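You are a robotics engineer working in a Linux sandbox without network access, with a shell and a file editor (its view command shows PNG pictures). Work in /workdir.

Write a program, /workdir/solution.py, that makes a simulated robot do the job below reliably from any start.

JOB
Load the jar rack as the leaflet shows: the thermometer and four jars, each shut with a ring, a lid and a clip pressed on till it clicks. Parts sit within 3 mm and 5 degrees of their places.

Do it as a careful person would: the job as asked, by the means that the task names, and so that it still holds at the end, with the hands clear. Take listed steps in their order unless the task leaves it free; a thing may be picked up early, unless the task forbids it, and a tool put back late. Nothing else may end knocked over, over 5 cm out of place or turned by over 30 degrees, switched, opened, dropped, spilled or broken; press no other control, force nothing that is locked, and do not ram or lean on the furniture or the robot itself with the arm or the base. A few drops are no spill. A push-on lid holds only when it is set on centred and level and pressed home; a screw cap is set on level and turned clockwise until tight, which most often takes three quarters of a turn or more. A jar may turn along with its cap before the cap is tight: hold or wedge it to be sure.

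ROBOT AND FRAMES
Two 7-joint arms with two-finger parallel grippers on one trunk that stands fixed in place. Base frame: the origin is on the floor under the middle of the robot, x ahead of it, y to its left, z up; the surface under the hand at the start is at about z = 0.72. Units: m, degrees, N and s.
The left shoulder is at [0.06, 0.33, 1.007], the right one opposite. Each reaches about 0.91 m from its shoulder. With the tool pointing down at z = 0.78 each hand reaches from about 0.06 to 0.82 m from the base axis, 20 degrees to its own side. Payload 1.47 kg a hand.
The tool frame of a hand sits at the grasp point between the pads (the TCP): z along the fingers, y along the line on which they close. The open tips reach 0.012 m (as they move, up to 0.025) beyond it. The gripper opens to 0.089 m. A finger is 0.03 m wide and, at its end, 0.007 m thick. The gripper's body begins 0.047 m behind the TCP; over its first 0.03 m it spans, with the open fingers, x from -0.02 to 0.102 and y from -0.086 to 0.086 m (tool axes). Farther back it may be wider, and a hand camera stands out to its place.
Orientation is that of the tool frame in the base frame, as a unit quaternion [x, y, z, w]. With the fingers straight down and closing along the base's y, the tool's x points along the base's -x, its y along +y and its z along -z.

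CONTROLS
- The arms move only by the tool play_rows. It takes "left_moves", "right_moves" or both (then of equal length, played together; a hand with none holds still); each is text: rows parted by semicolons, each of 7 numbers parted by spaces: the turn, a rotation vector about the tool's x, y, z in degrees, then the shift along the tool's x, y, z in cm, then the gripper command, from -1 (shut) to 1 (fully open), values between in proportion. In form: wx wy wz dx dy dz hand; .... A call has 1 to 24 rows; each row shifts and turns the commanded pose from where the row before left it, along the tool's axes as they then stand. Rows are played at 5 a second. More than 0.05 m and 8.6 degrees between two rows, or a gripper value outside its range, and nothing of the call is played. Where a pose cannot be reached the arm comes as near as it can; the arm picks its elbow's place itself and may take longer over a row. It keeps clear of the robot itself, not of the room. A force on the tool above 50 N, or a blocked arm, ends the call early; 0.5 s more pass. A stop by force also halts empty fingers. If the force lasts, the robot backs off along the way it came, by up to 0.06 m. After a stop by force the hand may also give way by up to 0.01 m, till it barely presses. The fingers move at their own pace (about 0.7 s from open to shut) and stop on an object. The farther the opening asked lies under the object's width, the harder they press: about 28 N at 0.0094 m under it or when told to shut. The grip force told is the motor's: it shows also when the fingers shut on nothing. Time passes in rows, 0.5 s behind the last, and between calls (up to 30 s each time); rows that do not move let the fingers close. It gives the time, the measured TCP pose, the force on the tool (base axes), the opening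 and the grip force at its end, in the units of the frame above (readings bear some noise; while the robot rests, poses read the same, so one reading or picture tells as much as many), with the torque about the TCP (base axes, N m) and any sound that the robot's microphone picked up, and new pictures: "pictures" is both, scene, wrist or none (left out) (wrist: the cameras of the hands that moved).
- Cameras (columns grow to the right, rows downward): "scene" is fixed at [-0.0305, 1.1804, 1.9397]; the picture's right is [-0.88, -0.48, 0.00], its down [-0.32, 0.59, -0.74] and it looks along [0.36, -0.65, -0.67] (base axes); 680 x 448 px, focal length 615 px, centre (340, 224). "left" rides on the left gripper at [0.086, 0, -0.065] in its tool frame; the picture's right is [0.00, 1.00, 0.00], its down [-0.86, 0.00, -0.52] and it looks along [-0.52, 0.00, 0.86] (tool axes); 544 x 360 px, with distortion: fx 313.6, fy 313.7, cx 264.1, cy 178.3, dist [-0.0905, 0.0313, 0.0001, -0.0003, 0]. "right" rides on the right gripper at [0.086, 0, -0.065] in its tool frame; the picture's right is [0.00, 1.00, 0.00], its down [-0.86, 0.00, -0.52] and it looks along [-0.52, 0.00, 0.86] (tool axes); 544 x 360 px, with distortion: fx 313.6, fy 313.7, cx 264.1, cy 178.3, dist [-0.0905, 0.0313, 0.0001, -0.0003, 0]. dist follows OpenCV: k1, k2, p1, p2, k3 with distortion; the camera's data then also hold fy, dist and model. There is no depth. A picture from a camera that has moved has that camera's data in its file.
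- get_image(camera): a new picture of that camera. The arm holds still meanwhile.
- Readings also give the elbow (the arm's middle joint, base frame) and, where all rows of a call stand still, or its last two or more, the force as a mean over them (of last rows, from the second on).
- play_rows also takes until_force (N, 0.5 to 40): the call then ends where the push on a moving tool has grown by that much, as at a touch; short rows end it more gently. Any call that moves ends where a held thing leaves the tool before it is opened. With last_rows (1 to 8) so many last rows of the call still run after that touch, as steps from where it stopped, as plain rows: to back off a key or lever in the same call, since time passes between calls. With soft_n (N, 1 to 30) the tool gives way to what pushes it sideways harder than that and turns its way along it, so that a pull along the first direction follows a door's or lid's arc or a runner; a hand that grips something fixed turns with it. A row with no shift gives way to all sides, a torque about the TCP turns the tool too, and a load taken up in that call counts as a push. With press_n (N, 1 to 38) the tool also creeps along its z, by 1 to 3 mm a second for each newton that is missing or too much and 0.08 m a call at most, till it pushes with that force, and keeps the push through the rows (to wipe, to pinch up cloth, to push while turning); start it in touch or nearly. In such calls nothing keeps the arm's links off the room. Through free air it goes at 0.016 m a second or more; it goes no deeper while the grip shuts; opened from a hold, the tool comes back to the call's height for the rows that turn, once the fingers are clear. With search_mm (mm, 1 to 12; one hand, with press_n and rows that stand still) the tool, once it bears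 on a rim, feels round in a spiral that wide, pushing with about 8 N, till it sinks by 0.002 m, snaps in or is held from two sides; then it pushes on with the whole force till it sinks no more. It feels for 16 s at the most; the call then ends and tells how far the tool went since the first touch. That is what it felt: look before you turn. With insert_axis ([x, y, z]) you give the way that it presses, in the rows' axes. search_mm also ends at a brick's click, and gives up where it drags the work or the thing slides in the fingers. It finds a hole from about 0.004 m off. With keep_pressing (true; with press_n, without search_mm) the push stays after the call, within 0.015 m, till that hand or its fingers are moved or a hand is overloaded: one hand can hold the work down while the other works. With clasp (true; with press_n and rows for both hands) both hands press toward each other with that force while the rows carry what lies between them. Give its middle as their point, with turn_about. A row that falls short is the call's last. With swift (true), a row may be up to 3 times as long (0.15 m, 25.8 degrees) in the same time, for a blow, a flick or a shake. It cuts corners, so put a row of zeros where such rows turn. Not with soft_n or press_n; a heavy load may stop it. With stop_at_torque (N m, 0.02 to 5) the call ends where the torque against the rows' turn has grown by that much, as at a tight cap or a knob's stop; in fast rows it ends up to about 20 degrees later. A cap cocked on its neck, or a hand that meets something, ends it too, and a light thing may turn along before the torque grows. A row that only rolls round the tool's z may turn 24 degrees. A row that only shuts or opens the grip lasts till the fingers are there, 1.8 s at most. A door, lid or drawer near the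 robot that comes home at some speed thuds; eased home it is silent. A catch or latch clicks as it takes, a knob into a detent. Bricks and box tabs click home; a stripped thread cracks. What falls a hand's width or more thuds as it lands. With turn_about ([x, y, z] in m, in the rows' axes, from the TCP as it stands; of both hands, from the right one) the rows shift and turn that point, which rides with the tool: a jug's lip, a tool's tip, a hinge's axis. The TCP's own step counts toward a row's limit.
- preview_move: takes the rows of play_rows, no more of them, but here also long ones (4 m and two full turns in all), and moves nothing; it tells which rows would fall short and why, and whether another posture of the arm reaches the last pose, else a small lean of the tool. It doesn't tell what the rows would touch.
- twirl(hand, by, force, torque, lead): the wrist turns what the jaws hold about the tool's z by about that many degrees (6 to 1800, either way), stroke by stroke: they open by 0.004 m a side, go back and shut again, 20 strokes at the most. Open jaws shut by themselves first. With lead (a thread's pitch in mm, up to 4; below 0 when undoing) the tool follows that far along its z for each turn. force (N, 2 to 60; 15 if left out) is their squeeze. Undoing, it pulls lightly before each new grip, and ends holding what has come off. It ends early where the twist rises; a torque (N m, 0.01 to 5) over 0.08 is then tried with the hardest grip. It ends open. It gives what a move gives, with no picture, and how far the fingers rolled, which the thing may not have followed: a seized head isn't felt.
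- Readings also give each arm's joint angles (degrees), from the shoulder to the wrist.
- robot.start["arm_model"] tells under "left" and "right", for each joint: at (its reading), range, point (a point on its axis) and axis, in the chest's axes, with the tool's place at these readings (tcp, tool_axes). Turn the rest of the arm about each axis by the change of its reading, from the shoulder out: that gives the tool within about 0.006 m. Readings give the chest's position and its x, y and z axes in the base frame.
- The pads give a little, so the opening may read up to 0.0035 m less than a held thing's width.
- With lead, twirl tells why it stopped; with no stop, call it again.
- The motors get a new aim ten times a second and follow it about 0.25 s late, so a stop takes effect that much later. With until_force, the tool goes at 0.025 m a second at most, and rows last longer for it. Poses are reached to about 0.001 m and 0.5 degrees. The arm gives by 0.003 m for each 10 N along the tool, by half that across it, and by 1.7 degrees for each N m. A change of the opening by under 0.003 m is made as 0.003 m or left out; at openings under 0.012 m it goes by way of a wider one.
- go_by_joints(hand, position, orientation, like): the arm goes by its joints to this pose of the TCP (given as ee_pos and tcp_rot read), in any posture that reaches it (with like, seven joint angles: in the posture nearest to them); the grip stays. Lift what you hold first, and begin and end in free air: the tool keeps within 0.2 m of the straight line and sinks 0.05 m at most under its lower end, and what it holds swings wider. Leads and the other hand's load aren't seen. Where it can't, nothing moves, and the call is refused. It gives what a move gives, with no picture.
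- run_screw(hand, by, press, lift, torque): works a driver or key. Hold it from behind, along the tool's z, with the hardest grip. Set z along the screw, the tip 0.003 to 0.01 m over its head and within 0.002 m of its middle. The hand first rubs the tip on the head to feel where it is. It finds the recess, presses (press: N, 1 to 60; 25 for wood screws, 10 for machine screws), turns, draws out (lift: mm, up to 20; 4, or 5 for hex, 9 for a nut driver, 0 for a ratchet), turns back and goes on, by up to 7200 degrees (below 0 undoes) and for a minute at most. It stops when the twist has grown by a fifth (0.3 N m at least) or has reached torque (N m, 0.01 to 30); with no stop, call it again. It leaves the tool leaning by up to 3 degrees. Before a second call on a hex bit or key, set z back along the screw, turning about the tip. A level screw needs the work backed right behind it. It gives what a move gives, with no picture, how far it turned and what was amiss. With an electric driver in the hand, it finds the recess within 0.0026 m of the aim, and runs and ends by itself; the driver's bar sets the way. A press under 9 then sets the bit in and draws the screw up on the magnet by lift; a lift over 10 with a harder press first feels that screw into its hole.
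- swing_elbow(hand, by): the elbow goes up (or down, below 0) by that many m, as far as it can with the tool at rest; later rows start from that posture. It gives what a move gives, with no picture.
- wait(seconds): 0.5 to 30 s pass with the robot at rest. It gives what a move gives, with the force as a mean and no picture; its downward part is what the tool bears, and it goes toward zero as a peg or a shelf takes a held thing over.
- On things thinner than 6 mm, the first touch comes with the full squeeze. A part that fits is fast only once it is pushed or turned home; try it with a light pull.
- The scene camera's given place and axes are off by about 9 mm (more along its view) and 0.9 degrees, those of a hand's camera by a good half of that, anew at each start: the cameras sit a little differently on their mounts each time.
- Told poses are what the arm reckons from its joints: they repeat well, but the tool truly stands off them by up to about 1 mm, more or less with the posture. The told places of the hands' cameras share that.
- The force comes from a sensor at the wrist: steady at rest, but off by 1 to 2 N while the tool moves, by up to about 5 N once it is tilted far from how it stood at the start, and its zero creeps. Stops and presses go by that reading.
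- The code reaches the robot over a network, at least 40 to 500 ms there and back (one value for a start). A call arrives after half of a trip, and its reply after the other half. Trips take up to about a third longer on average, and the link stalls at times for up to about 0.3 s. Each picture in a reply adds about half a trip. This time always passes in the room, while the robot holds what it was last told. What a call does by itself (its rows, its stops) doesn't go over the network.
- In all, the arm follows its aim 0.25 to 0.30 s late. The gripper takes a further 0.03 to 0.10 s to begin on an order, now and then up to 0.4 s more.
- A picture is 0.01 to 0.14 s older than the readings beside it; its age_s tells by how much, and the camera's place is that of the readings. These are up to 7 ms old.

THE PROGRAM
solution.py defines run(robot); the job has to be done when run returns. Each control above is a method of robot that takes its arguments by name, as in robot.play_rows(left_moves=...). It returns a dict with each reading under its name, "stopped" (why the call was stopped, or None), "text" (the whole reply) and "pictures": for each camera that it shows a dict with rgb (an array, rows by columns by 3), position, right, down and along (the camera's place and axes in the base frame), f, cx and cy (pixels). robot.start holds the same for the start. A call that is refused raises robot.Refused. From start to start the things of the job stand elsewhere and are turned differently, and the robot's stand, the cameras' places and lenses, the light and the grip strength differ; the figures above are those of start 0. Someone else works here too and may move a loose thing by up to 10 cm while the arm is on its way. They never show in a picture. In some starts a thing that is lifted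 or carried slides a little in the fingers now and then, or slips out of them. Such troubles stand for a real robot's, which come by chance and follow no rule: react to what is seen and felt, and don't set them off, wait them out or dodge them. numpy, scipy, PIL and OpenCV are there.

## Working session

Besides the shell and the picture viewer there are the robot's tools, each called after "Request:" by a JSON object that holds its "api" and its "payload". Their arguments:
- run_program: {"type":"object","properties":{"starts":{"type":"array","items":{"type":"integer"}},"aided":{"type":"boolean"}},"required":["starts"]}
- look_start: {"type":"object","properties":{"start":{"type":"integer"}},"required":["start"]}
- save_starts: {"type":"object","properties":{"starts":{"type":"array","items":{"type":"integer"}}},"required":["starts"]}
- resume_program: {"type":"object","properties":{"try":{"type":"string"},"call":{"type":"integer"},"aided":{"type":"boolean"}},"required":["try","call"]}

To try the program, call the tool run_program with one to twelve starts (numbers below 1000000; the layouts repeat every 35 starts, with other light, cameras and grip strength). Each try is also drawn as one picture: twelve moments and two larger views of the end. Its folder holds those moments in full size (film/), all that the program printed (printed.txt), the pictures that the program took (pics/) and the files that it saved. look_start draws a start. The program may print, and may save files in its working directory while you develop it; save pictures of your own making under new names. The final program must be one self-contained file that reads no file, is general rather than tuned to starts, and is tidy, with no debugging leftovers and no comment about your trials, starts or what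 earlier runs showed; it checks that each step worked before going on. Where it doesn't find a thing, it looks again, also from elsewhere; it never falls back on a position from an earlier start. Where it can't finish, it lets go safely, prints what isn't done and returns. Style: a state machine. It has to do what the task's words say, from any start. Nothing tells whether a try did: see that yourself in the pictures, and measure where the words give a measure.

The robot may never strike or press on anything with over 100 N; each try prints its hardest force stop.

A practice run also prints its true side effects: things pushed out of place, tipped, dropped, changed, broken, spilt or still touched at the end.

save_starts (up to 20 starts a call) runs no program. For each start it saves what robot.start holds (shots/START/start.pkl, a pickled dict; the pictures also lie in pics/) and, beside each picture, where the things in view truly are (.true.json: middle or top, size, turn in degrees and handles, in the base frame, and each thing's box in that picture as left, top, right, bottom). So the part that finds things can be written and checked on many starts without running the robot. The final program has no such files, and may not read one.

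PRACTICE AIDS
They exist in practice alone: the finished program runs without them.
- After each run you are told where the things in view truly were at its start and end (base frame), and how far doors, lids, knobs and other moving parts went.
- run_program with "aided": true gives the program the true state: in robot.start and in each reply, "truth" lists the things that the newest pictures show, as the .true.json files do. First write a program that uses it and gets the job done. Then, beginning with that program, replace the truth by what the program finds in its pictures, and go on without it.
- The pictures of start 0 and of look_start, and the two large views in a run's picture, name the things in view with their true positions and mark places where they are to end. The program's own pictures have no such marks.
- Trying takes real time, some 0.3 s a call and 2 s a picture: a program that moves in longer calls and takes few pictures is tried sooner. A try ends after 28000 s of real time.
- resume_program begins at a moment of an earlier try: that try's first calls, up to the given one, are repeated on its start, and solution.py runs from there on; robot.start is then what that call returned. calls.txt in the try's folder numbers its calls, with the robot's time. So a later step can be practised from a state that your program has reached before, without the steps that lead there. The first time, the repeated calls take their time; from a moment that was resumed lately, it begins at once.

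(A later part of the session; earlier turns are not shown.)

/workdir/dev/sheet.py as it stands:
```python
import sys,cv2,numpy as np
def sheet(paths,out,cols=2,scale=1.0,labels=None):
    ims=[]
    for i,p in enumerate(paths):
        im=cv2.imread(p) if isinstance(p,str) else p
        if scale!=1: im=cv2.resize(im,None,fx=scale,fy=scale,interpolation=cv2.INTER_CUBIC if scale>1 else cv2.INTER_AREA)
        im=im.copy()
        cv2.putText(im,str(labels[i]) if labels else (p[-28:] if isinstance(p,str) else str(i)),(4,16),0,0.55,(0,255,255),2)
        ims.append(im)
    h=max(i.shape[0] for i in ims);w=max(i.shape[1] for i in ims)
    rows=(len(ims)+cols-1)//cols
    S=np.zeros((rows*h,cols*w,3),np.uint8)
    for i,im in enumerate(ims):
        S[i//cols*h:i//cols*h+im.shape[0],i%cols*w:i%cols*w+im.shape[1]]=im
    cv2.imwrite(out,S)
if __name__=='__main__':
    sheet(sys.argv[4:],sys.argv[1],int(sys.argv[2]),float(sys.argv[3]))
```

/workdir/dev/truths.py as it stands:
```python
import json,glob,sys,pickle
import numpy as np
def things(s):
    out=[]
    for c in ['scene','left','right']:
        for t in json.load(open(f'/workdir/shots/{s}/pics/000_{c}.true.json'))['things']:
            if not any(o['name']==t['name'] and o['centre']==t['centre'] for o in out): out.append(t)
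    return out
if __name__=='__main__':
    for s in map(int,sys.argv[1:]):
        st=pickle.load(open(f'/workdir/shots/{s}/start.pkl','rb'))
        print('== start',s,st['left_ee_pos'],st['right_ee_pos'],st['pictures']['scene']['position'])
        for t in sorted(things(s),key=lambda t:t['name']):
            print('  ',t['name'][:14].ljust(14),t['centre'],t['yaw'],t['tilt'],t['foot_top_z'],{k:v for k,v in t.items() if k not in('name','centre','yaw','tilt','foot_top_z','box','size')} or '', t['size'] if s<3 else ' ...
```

View /workdir/out/a.png

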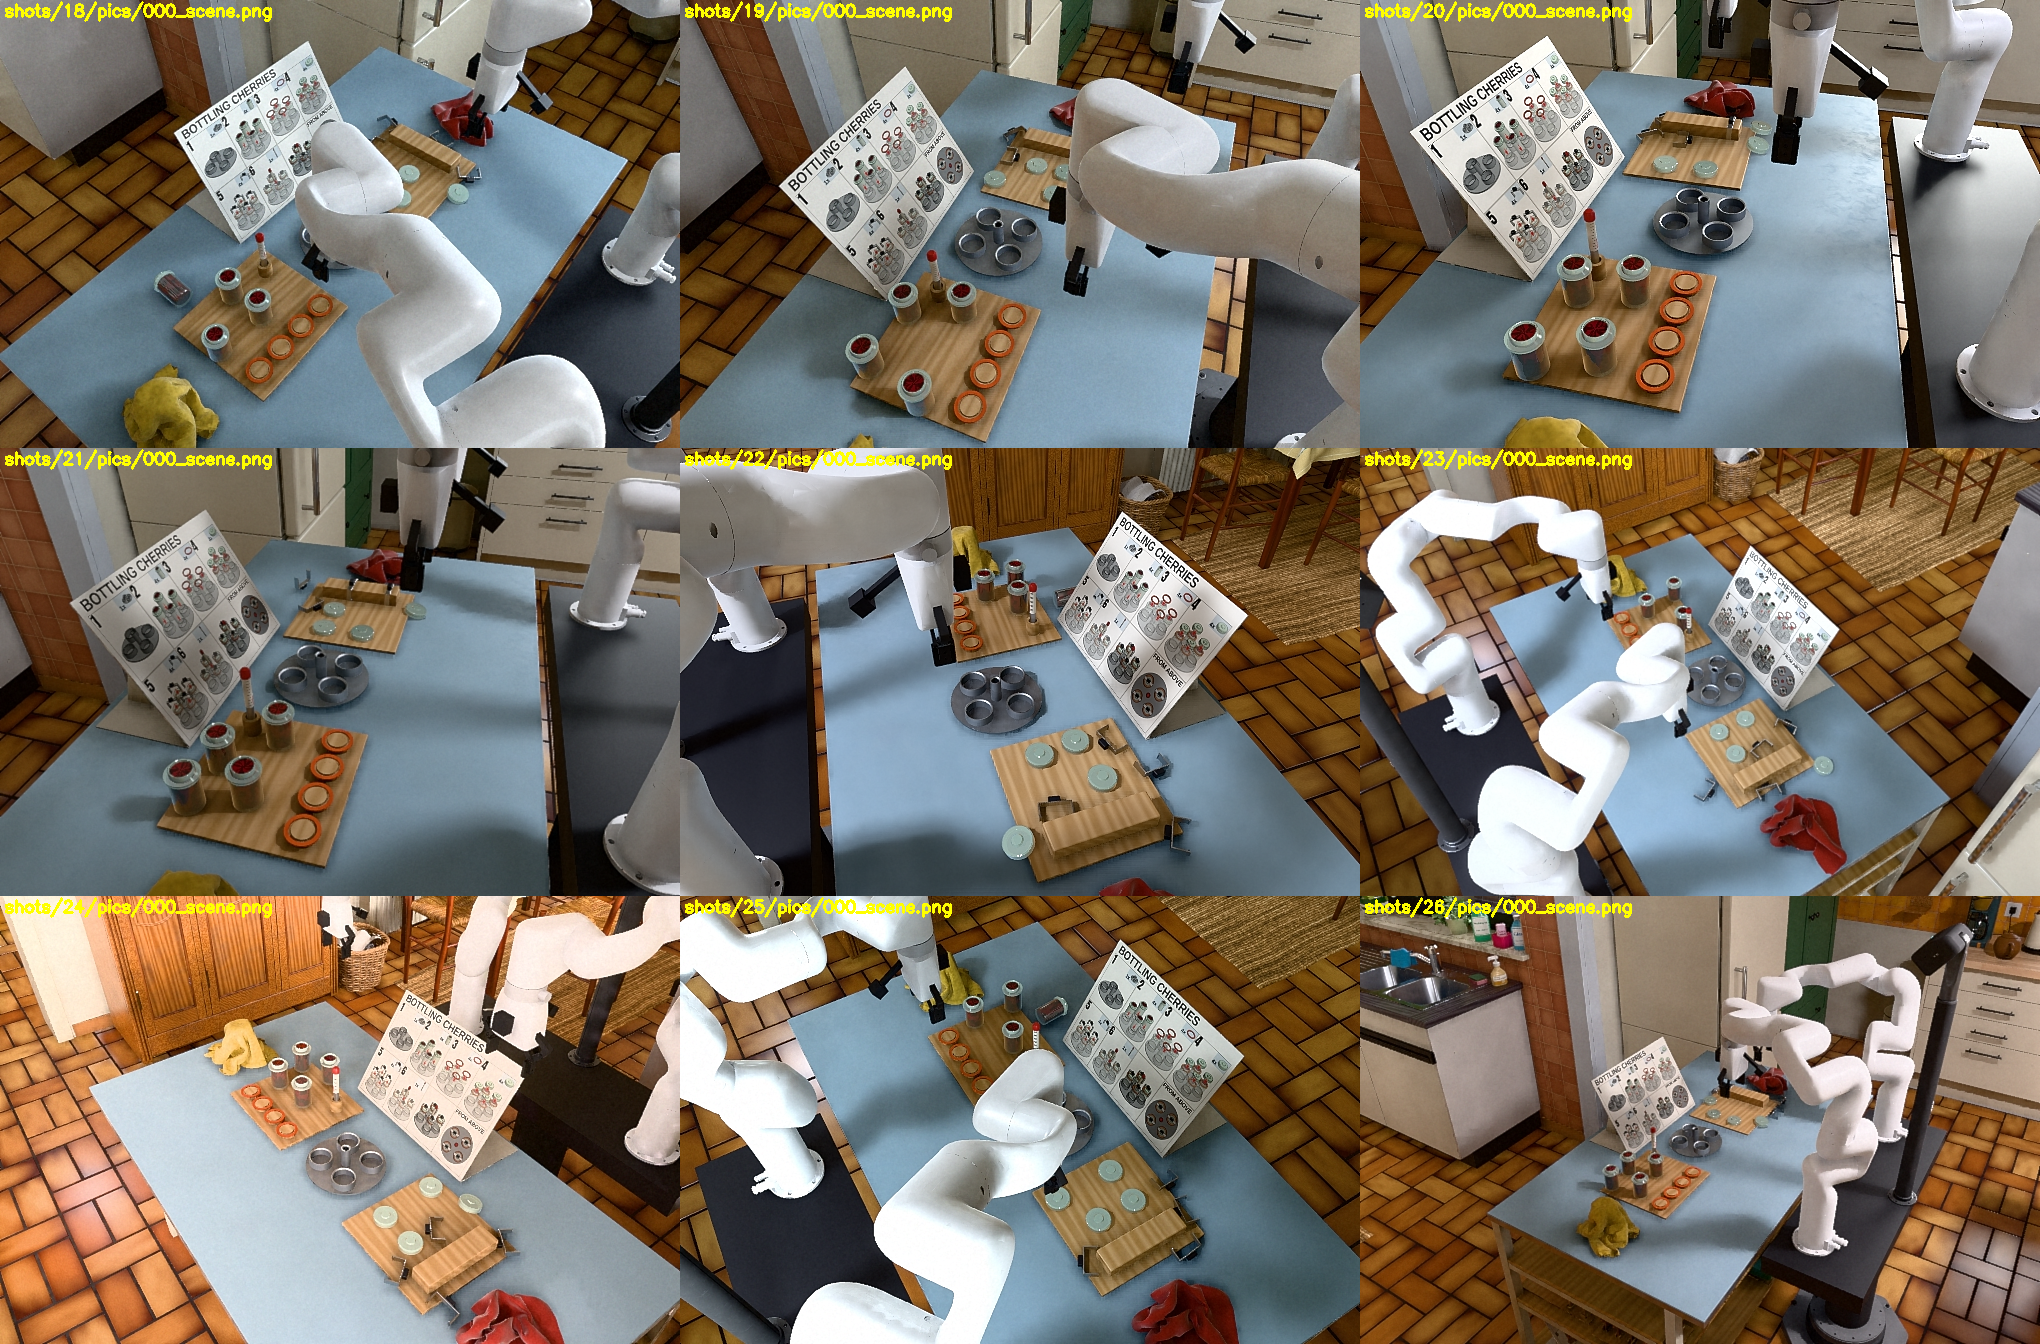

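View /workdir/out/b.png

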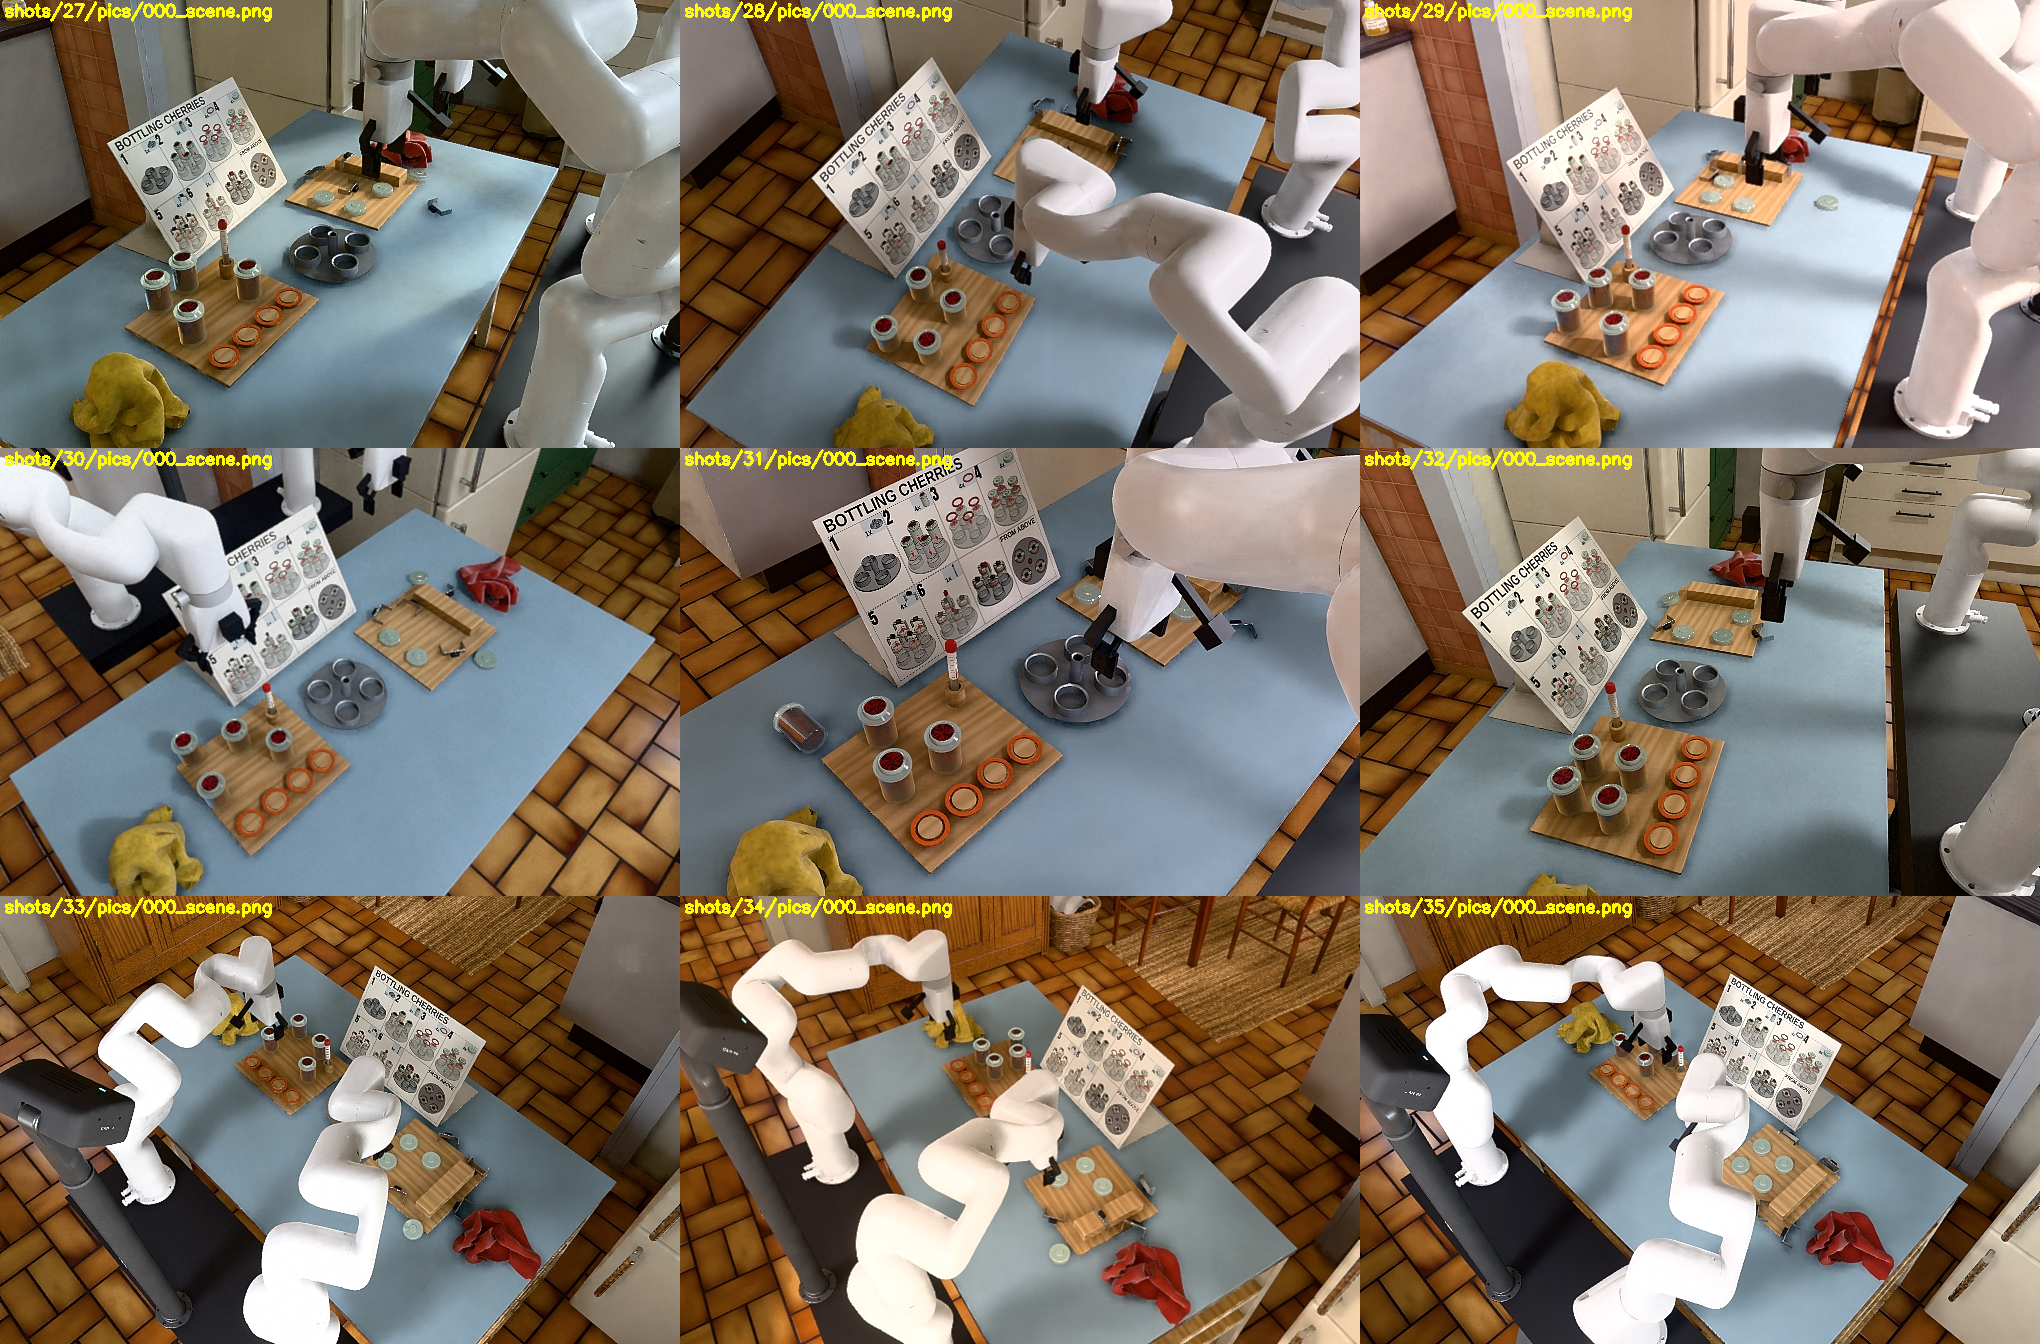

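```bash
cd /workdir
cat > dev/lib0.py <<'E'
import numpy as np, cv2, time, pickle
from scipy.spatial.transform import Rotation as Rot
DOWN=np.array([[-1.,0,0],[0,1,0],[0,0,-1]])
def rz(a): return Rot.from_euler('z',a,degrees=True).as_matrix()
def ry(a): return Rot.from_euler('y',a,degrees=True).as_matrix()
def rx(a): return Rot.from_euler('x',a,degrees=True).as_matrix()
class Bot:
    def __init__(s,robot):
        s.r=robot; s.last=robot.start; s.g={h:(1.0 if robot.start[h+'_finger_gap']>0.08 else -1.0) for h in('left','right')}
    def pose(s,h):
        return np.array(s.last[h+'_ee_pos']),Rot.from_quat(s.last[h+'_tcp_rot']).as_matrix()
    def rows(s,h,p,R,g,step=0.04,ang=8,nmin=1):
        p0,R0=s.pose(h)
        rv=Rot.from_matrix(R0.T@R).as_rotvec()
        n=max(nmin,int(np.ceil(np.linalg.norm(p-p0)/step)),int(np.ceil(np.degrees(np.linalg.norm(rv))/ang)))
        out=[];Rc=R0
        for i in range(n):
            d=Rc.T@(p-p0)/n*100
            out.append(' '.join('%.4f'%v for v in [*np.degrees(rv/n),*d,g]))
            Rc=Rc@Rot.from_rotvec(rv/n).as_matrix()
        return out
    def move(s,h,p=None,R=None,g=None,step=0.04,ang=8,pictures='none',tail=0,**kw):
        p0,R0=s.pose(h)
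        p=p0 if p is None else np.array(p,float); R=R0 if R is None else R
        if g is not None: s.g[h]=g
        rows=s.rows(h,p,R,s.g[h],step,ang)+['0 0 0 0 0 0 %.4f'%s.g[h]]*tail
        while rows:
            c,rows=rows[:24],rows[24:]
            s.last=s.r.play_rows(**{h+'_moves':';'.join(c)},pictures=pictures if not rows else 'none',**kw)
            if s.last['stopped']: break
        p1,R1=s.pose(h)
        print('%s t=%.1f err %s rot %.2f F %s gap %.4f gf %.1f stop %s'%(h,s.last['t'],np.round((p1-p)*1000,1),np.degrees(Rot.from_matrix(R1.T@R).magnitude()),s.last[h+'_ft_force'],s.last[h+'_finger_gap'],s.last[h+'_grip_force'],s.last['stopped']), s.last[h+'_joint angles'])
        return s.last
    def look(s,h,cam,target,yaw=0):
        """camera at cam looking at target"""
        a=np.array(target,float)-cam; a/=np.linalg.norm(a)
        hv=rz(yaw)@np.array([0,1.,0]); r=hv-a*(hv@a); r/=np.linalg.norm(r)
        d=np.cross(a,r)
        C=np.array([[0,1,0],[-0.8552,0,-0.5183],[-0.5183,0,0.8552]]).T
        R=np.c_[r,d,a]@C.T
        R=Rot.from_matrix(R).as_matrix()
        return s.move(h,np.array(cam)-R@np.array([0.086,0,-0.065]),R,pictures='wrist')
E
cat dev/lib0.py > solution.py; cat >> solution.py <<'E'
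def run(robot):
    b=Bot(robot)
    b.move('left',[0.45,0.35,1.05])
    r=b.look('right',np.array([0.60,-0.02,0.98]),[0.85,-0.02,0.90]); print(r['text']); print([k for k in r])
    b.look('right',np.array([0.66,-0.10,0.93]),[0.82,-0.10,0.85])
    b.look('right',np.array([0.66,0.0,0.93]),[0.82,0.0,0.85])
    b.look('right',np.array([0.66,0.08,0.93]),[0.82,0.08,0.85])
    b.look('right',np.array([0.68,0.08,1.0]),[0.86,0.08,0.97])
    b.look('right',np.array([0.68,-0.08,1.0]),[0.86,-0.08,0.97])
    b.move('right',[0.6,0,0.98],DOWN)
    b.move('right',[0.67,0,0.84],DOWN,pictures='wrist')
    b.move('right',[0.6,-0.2,0.9],DOWN)
    b.move('right',[0.59,-0.2,0.78],DOWN,pictures='wrist')
    b.move('right',[0.55,-0.32,0.80],DOWN,pictures='wrist')
    b.move('right',[0.513,-0.31,0.785],DOWN,pictures='wrist')
    b.move('right',[0.72,-0.33,0.82],DOWN,pictures='wrist')
    b.move('right',[0.5,-0.3,0.95],DOWN)
    b.move('left',[0.53,0.28,0.9],DOWN,pictures='wrist')
    b.move('left',[0.53,0.28,0.78],DOWN,pictures='wrist')
    b.move('left',[0.53,0.28,0.9],DOWN)
    b.move('left',[0.62,0.28,0.85],DOWN,pictures='wrist')
    b.move('left',[0.62,0.28,0.95],DOWN,pictures='both')
E
```

```text
(no output)
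```

Request:
{"api": "run_program", "payload": {"starts": [0], "aided": true}}

```text
start 0: the program ran to its end; ended at 42 s after 20 calls; force stops 0; side effects: none; picture: runs/004_start0/film.png
truly, at the start (base frame, m): jar rack middle [0.65, -0.006, 0.751], turned -94.0 degrees; cherry jar middle [0.623, 0.398, 0.769], turned -139.0 degrees; rubber sealing ring middle [0.537, 0.375, 0.74], turned -90.0 degrees; glass jar lid middle [0.577, -0.172, 0.737], turned -90.0 degrees; cherry jar middle [0.622, 0.28, 0.769], turned -90.0 degrees; rubber sealing ring middle [0.537, 0.312, 0.74], turned -90.0 degrees; glass jar lid middle [0.577, -0.257, 0.737], turned -90.0 degrees; cherry jar middle [0.707, 0.337, 0.769], turned 170.0 degrees; rubber sealing ring middle [0.537, 0.249, 0.74], turned -90.0 degrees; glass jar lid middle [0.667, -0.172, 0.737], turned -90.0 degrees; cherry jar middle [0.707, 0.254, 0.769], turned -111.0 degrees; rubber sealing ring middle [0.537, 0.186, 0.74], turned -90.0 degrees; glass jar lid middle [0.667, -0.257, 0.737], turned -90.0 degrees; preserving thermometer middle [0.692, 0.19, 0.798], turned -90.0 degrees; spring clip middle [0.513, -0.31, 0.735], turned -145.0 degrees; spring clip middle [0.759, -0.351, 0.733], turned 88.0 degrees
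truly, at the end (base frame, m): jar rack middle [0.65, -0.006, 0.751], turned -94.0 degrees; cherry jar middle [0.623, 0.398, 0.769], turned -139.0 degrees; rubber sealing ring middle [0.537, 0.375, 0.74], turned -90.0 degrees; glass jar lid middle [0.577, -0.172, 0.737], turned -90.0 degrees; cherry jar middle [0.622, 0.28, 0.769], turned -90.0 degrees; rubber sealing ring middle [0.537, 0.312, 0.74], turned -90.0 degrees; glass jar lid middle [0.577, -0.257, 0.737], turned -90.0 degrees; cherry jar middle [0.707, 0.337, 0.769], turned 170.0 degrees; rubber sealing ring middle [0.537, 0.249, 0.74], turned -90.0 degrees; glass jar lid middle [0.667, -0.172, 0.737], turned -90.0 degrees; cherry jar middle [0.707, 0.254, 0.769], turned -111.0 degrees; rubber sealing ring middle [0.537, 0.186, 0.74], turned -90.0 degrees; glass jar lid middle [0.667, -0.257, 0.737], turned -90.0 degrees; preserving thermometer middle [0.692, 0.19, 0.798], turned -90.0 degrees; spring clip middle [0.513, -0.31, 0.735], turned -145.0 degrees; spring clip middle [0.759, -0.351, 0.733], turned 88.0 degrees
e tool's z of", 'chest position', 'chest axes', 'truth', 'pictures']
right t=6.2 err [ 0.1 -1.  -0.1] rot 0.37 F [0.0, -0.2, 0.1] gap 0.0887 gf 0.0 stop None [41.1, 41.4, -28.1, 83.3, 11.0, 29.1, -163.7]
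right t=7.8 err [-0.4  0.1  0.1] rot 0.13 F [0.1, -0.6, 0.3] gap 0.0887 gf 0.1 stop None [44.9, 50.8, -27.7, 66.4, 7.6, 38.0, -153.0]
right t=9.3 err [-0.6  0.3 -0.3] rot 0.23 F [0.1, 0.1, -0.1] gap 0.0887 gf 0.1 stop None [42.5, 66.6, -26.0, 35.5, 6.2, 53.3, -145.3]
right t=11.0 err [-0.2 -0.7  0.7] rot 0.51 F [-0.3, -0.2, -0.2] gap 0.0887 gf 0.1 stop None [51.4, 56.8, -37.7, 51.4, 2.5, 36.0, -140.9]
right t=13.6 err [-0.2  2.  -0.1] rot 0.12 F [-0.2, -0.2, 0.2] gap 0.0887 gf 0.1 stop None [48.9, 37.2, -36.1, 85.9, 1.3, 16.7, -153.4]
right t=15.9 err [ 0.6 -1.2  1.7] rot 0.28 F [-0.1, -0.4, 1.0] gap 0.0887 gf 0.1 stop None [46.0, 35.1, -22.7, 68.2, 12.9, 79.0, -155.4]
right t=18.4 err [-0.4 -1.  -0.9] rot 0.28 F [-0.2, -0.4, -0.1] gap 0.0887 gf 0.0 stop None [38.7, 56.1, -20.2, 55.7, 17.5, 70.7, -158.9]
right t=21.3 err [-0.7  0.4 -1.6] rot 0.62 F [0.2, -0.1, 0.3] gap 0.0887 gf 0.1 stop None [39.2, 22.7, -29.4, 102.0, 13.0, 59.1, -174.9]
right t=22.8 err [ 0.5 -0.6  0.7] rot 0.43 F [0.1, -0.1, 0.5] gap 0.0887 gf 0.0 stop None [30.3, 30.6, -17.8, 109.9, 13.2, 41.8, -174.9]
right t=24.7 err [ 0.   0.1 -0.4] rot 0.49 F [0.1, -0.4, 0.2] gap 0.0887 gf 0.1 stop None [-9.7, 18.5, 11.1, 123.9, -5.7, 37.6, -175.0]
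right t=26.0 err [-0.3  0.7 -0.1] rot 0.32 F [0.1, -0.2, 0.1] gap 0.0887 gf 0.1 stop None [-9.4, 15.0, 11.7, 132.3, -5.5, 32.9, -173.7]
right t=29.0 err [ 0.3 -2.  -1.3] rot 0.23 F [0.1, -0.3, 0.0] gap 0.0887 gf 0.0 stop None [-7.1, 47.4, 10.4, 72.8, -8.7, 60.8, -175.7]
right t=33.1 err [0.7 0.4 1.1] rot 0.28 F [0.2, -0.3, 0.3] gap 0.0887 gf 0.0 stop None [-82.5, 44.3, 102.8, 121.0, -44.3, 76.5, -141.7]
left t=34.9 err [ 0.4 -0.3 -0.3] rot 0.16 F [0.3, -0.2, 0.3] gap 0.0887 gf 0.1 stop None [21.5, 5.3, -15.7, 122.4, 1.7, 52.5, -175.2]
left t=36.5 err [-0.1 -0.3  1.2] rot 0.11 F [-0.1, -0.2, 0.8] gap 0.0887 gf 0.0 stop None [9.1, 18.2, -2.9, 128.0, 1.6, 33.8, -175.1]
left t=38.2 err [-0.8  0.3 -0.4] rot 0.11 F [-0.2, 0.0, -0.2] gap 0.0887 gf 0.1 stop None [8.5, 4.9, -2.4, 122.8, 0.2, 52.2, -174.2]
left t=39.6 err [0.3 0.  0. ] rot 0.11 F [0.2, 0.1, 0.7] gap 0.0887 gf 0.1 stop None [6.8, 24.9, -2.0, 103.8, 1.1, 51.3, -175.7]
left t=41.2 err [-1.5  0.6 -1. ] rot 0.16 F [0.2, -0.1, -0.3] gap 0.0887 gf 0.0 stop None [6.1, 18.2, -1.2, 96.7, 0.4, 65.1, -175.3]
```

```bash
cd /workdir; ls runs/004_start0 runs/004_start0/pics; head -c 2500 runs/004_start0/printed.txt; cat runs/004_start0/calls.txt | head -5 | cut -c1-300
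python3 - <<'E'
import cv2,glob,sys
sys.path.insert(0,'dev')
from sheet import sheet
fs=sorted(glob.glob('runs/004_start0/pics/*_right.png'))
print(fs)
ims=[cv2.rotate(cv2.imread(f),cv2.ROTATE_180) for f in fs[1:7]]
sheet(ims,'out/a.png',2,1.8)
E
```

```text
runs/004_start0:
calls.txt
film
film.png
pics
printed.txt
solution.py

runs/004_start0/pics:
000_left.json
000_left.png
000_right.json
000_right.png
000_scene.json
000_scene.png
002_right.json
002_right.png
003_right.json
003_right.png
005_right.json
005_right.png
006_right.json
006_right.png
007_right.json
007_right.png
008_right.json
008_right.png
011_right.json
011_right.png
014_right.json
014_right.png
015_right.json
015_right.png
016_right.json
016_right.png
017_right.json
017_right.png
020_left.json
020_left.png
022_left.json
022_left.png
024_left.json
024_left.png
025_left.json
025_left.png
025_scene.json
025_scene.png
left t=1.7 err [ 0.1  0.1 -0.1] rot 0.26 F [0.1, -0.1, 0.0] gap 0.0887 gf 0.0 stop None [30.0, -19.9, -28.0, 120.8, -9.3, 77.0, -174.5]
right t=4.3 err [-0.1  0.4 -0.1] rot 0.14 F [0.1, 0.1, 0.1] gap 0.0887 gf 0.1 stop None [68.4, 36.6, -48.9, 94.0, 12.0, 24.1, -154.9]
t: 4.3
left_ee_pos: [0.4502, 0.3502, 1.0499]
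left_tcp_rot: [0.0, 1.0, 0.0, 0.001]
left_ft_force: [0.0, -0.1, 0.2]
left_ft_torque: [0.03, -0.01, -0.01]
left_finger_gap: 0.0887
left_grip_force: 0.1
left_joint angles: [30.0, -19.9, -27.9, 120.8, -9.4, 77.0, -174.4]
left_elbow: [0.024, 0.3789, 1.298]
right_ee_pos: [0.7074, -0.0196, 0.9873]
right_tcp_rot: [-0.001, 0.937, 0.0, 0.35]
right_ft_force: [0.1, 0.1, 0.1]
right_ft_torque: [-0.04, 0.02, 0.03]
right_finger_gap: 0.0887
right_grip_force: 0.1
right_joint angles: [68.4, 36.6, -48.9, 94.0, 12.0, 24.1, -154.9]
right_elbow: [0.1709, -0.1561, 1.2221]
right joints allow a turn about the tool's z of: [360.0, -50.0]
chest position: [0.0, 0.0001, 1.0071]
chest axes: [[1.0, 0.0, -0.0001], [0.0, 1.0, -0.0001], [0.0001, 0.0001, 1.0]]
['stopped', 'text', 't', 'left_ee_pos', 'left_tcp_rot', 'left_ft_force', 'left_ft_torque', 'left_finger_gap', 'left_grip_force', 'left_joint angles', 'left_elbow', 'right_ee_pos', 'right_tcp_rot', 'right_ft_force', 'right_ft_torque', 'right_finger_gap', 'right_grip_force', 'right_joint angles', 'right_elbow', "right joints allow a turn about the tool's z of", 'chest position', 'chest axes', 'truth', 'pictures']
right t=6.2 err [ 0.1 -1.  -0.1] rot 0.37 F [0.0, -0.2, 0.1] gap 0.0887 gf 0.0 stop None [41.1, 41.4, -28.1, 83.3, 11.0, 29.1, -163.7]
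right t=7.8 err [-0.4  0.1  0.1] rot 0.13 F [0.1, -0.6, 0.3] gap 0.0887 gf 0.1 stop None [44.9, 50.8, -27.7, 66.4, 7.6, 38.0, -153.0]
right t=9.3 err [-0.6  0.3 -0.3] rot 0.23 F [0.1, 0.1, -0.1] gap 0.0887 gf 0.1 stop None [42.5, 66.6, -26.0, 35.5, 6.2, 53.3, -145.3]
right t=11.0 err [-0.2 -0.7  0.7] rot 0.51 F [-0.3, -0.2, -0.2] gap 0.0887 gf 0.1 stop None [51.4, 56.8, -37.7, 51.4, 2.5, 36.0, -140.9]
right t=13.6 err [-0.2  2.  -0.1] rot 0.12 F [-0.2, -0.2, 0.2] gap 0.0887 gf 0.1 stop None [48.9, 37.2, -36.1, 85.9, 1.3, 16.7, -153.4]
right t=15.9 err [ 0.6 -1.2  1.7] rot 0.28 F [-0.1, -0.4, 1.0] gap 0.0887 gf 0.1 stop None [46.0, 35.1, -22.7, 68.2, 12.9, 79.0, -155.4]
right t=18.4 err [-0.4 -1.  -0.9] rot 0.28 F [-0.2, -0.4, -0.1] gap 0.0887 gf 0.0 stop None [38.7, 56.1, -20.2, 55.7, 17.5, 70.7, -158.9]
right t=21.3 err [-0.7  0.4 -1.6] rot 0.62 F [0.2, -0.1, 0.3] gap 0.0887 gf 0.1 sto1 1.7 s play_rows
2 4.3 s play_rows
3 6.2 s play_rows
4 7.8 s play_rows
5 9.3 s play_rows
['runs/004_start0/pics/000_right.png', 'runs/004_start0/pics/002_right.png', 'runs/004_start0/pics/003_right.png', 'runs/004_start0/pics/005_right.png', 'runs/004_start0/pics/006_right.png', 'runs/004_start0/pics/007_right.png', 'runs/004_start0/pics/008_right.png', 'runs/004_start0/pics/011_right.png', 'runs/004_start0/pics/014_right.png', 'runs/004_start0/pics/015_right.png', 'runs/004_start0/pics/016_right.png', 'runs/004_start0/pics/017_right.png']
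```

View /workdir/out/a.png

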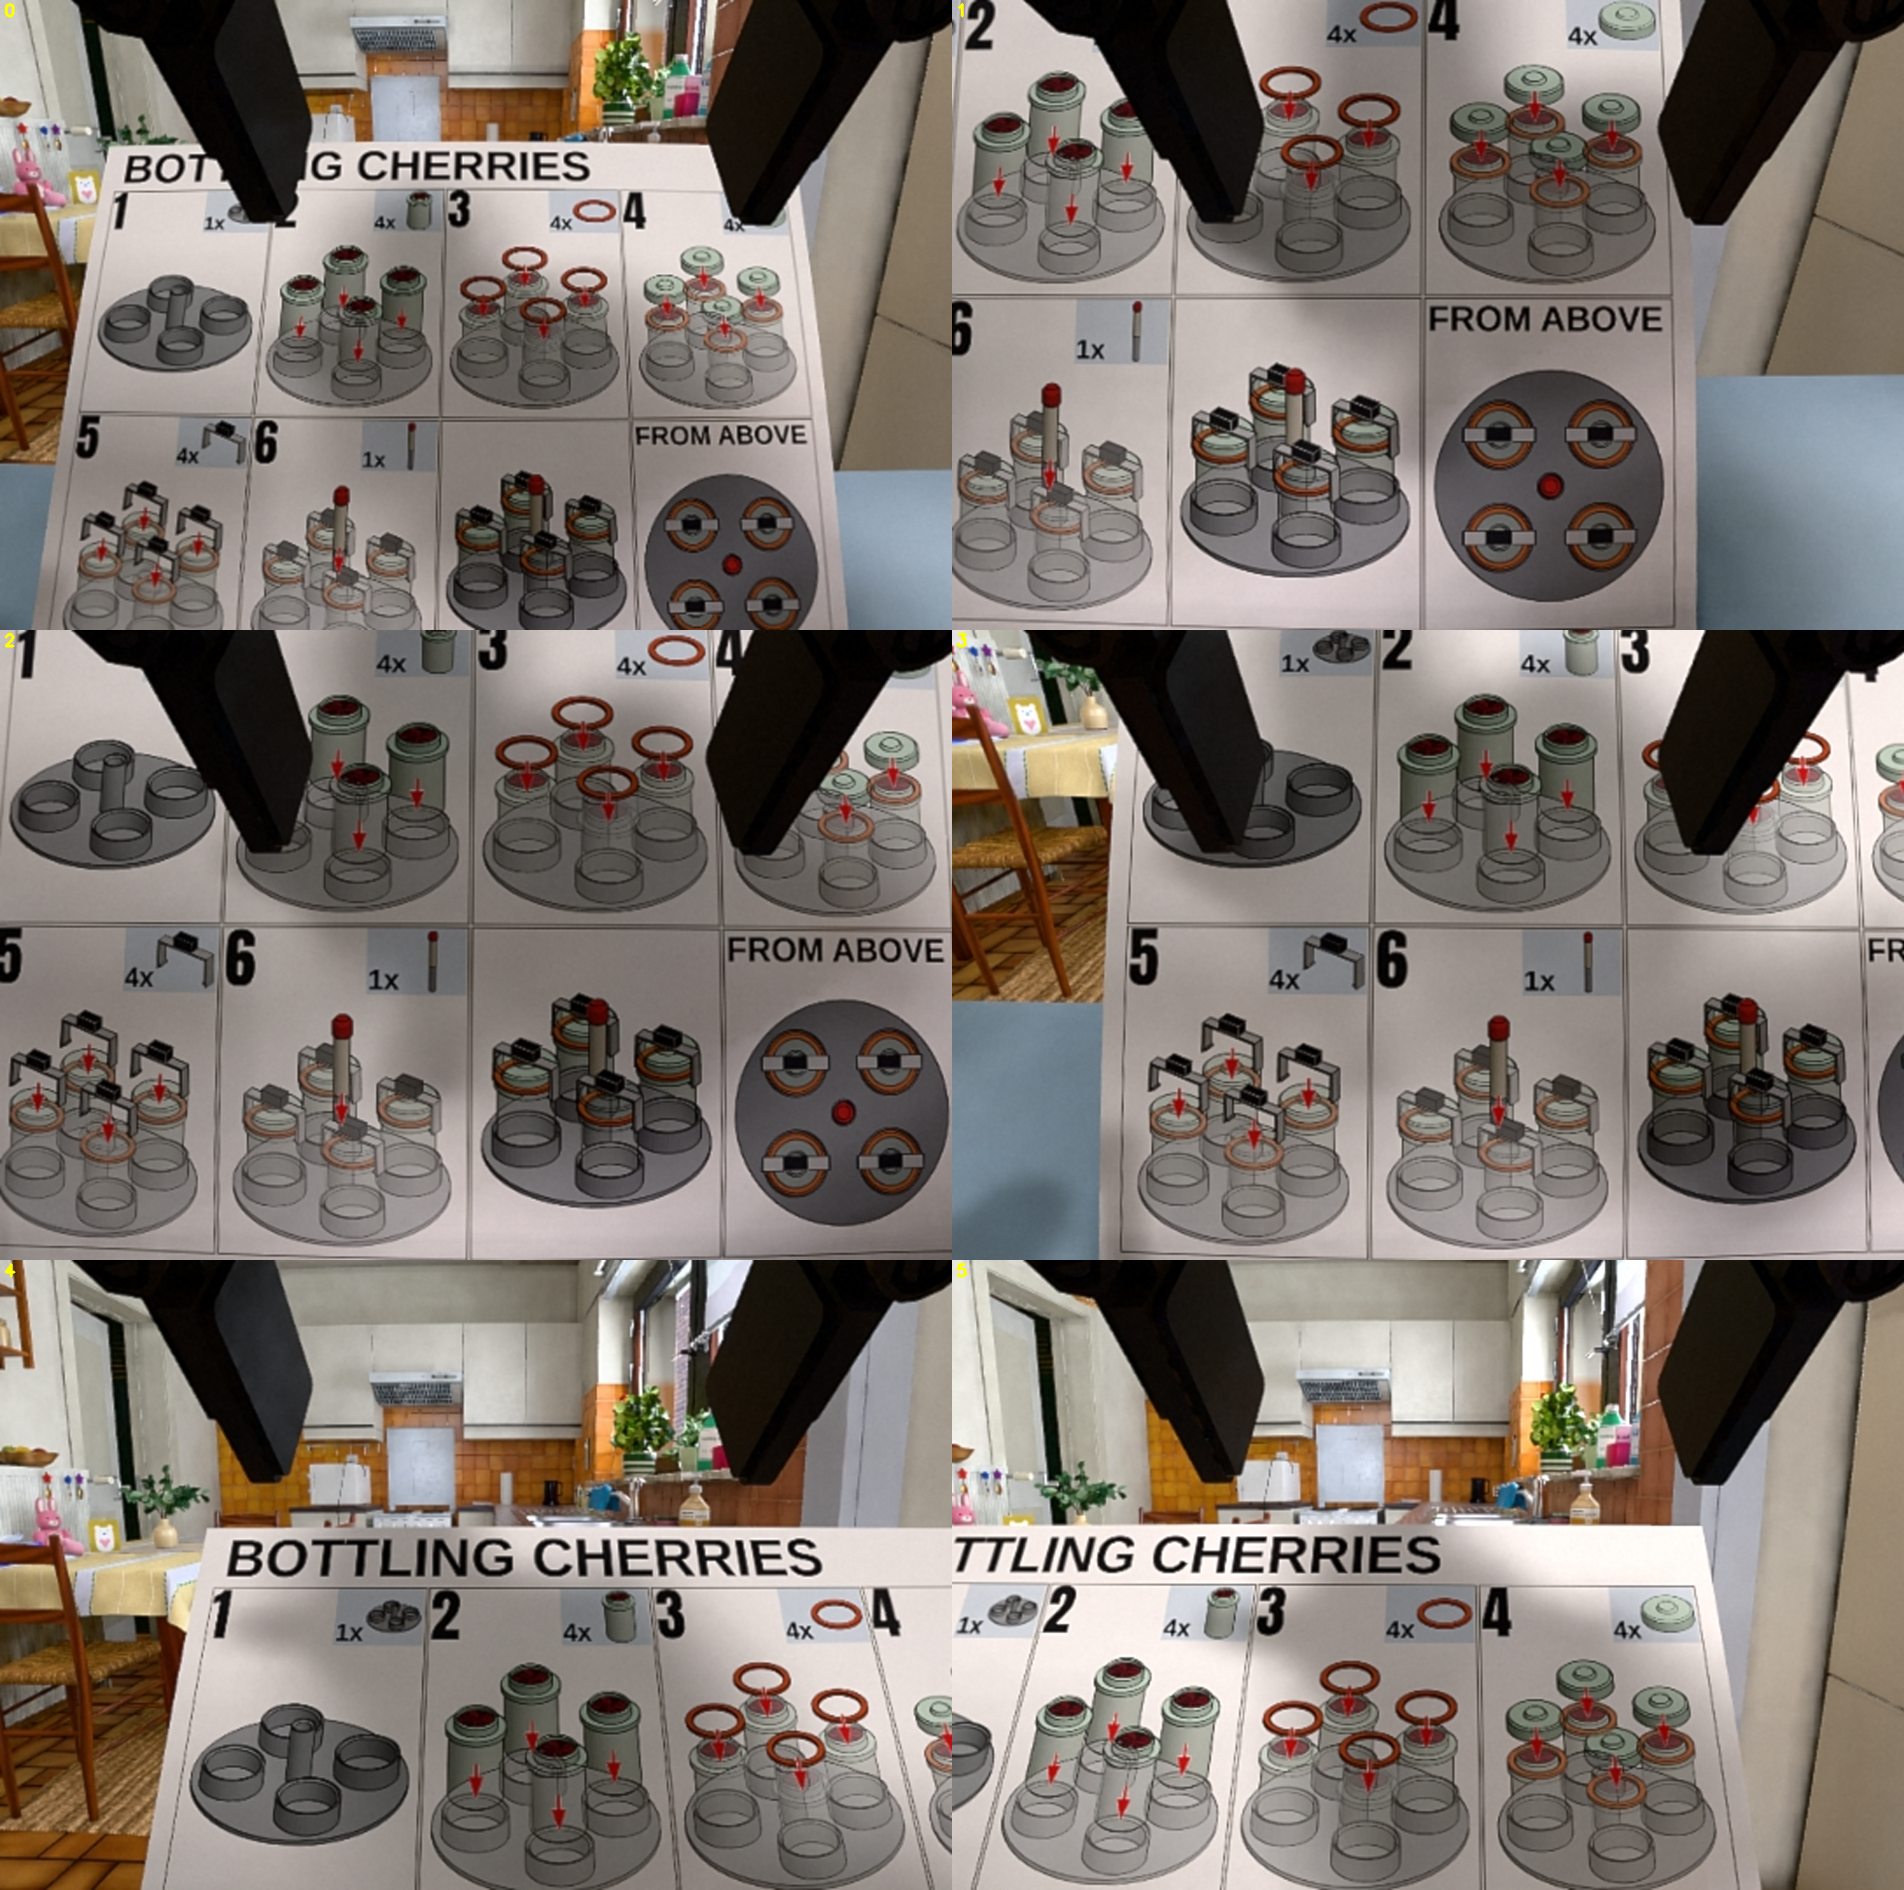

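```bash
cd /workdir; python3 - <<'E'
import cv2,glob,sys
sys.path.insert(0,'dev')
from sheet import sheet
fs=sorted(glob.glob('runs/004_start0/pics/*_right.png'))[7:]+sorted(glob.glob('runs/004_start0/pics/*_left.png'))[1:4]
ims=[cv2.rotate(cv2.imread(f),cv2.ROTATE_180) for f in fs]
sheet(ims[:4],'out/a.png',2,1.8)
sheet(ims[4:],'out/b.png',2,1.8)
E
```

```text
(no output)
```

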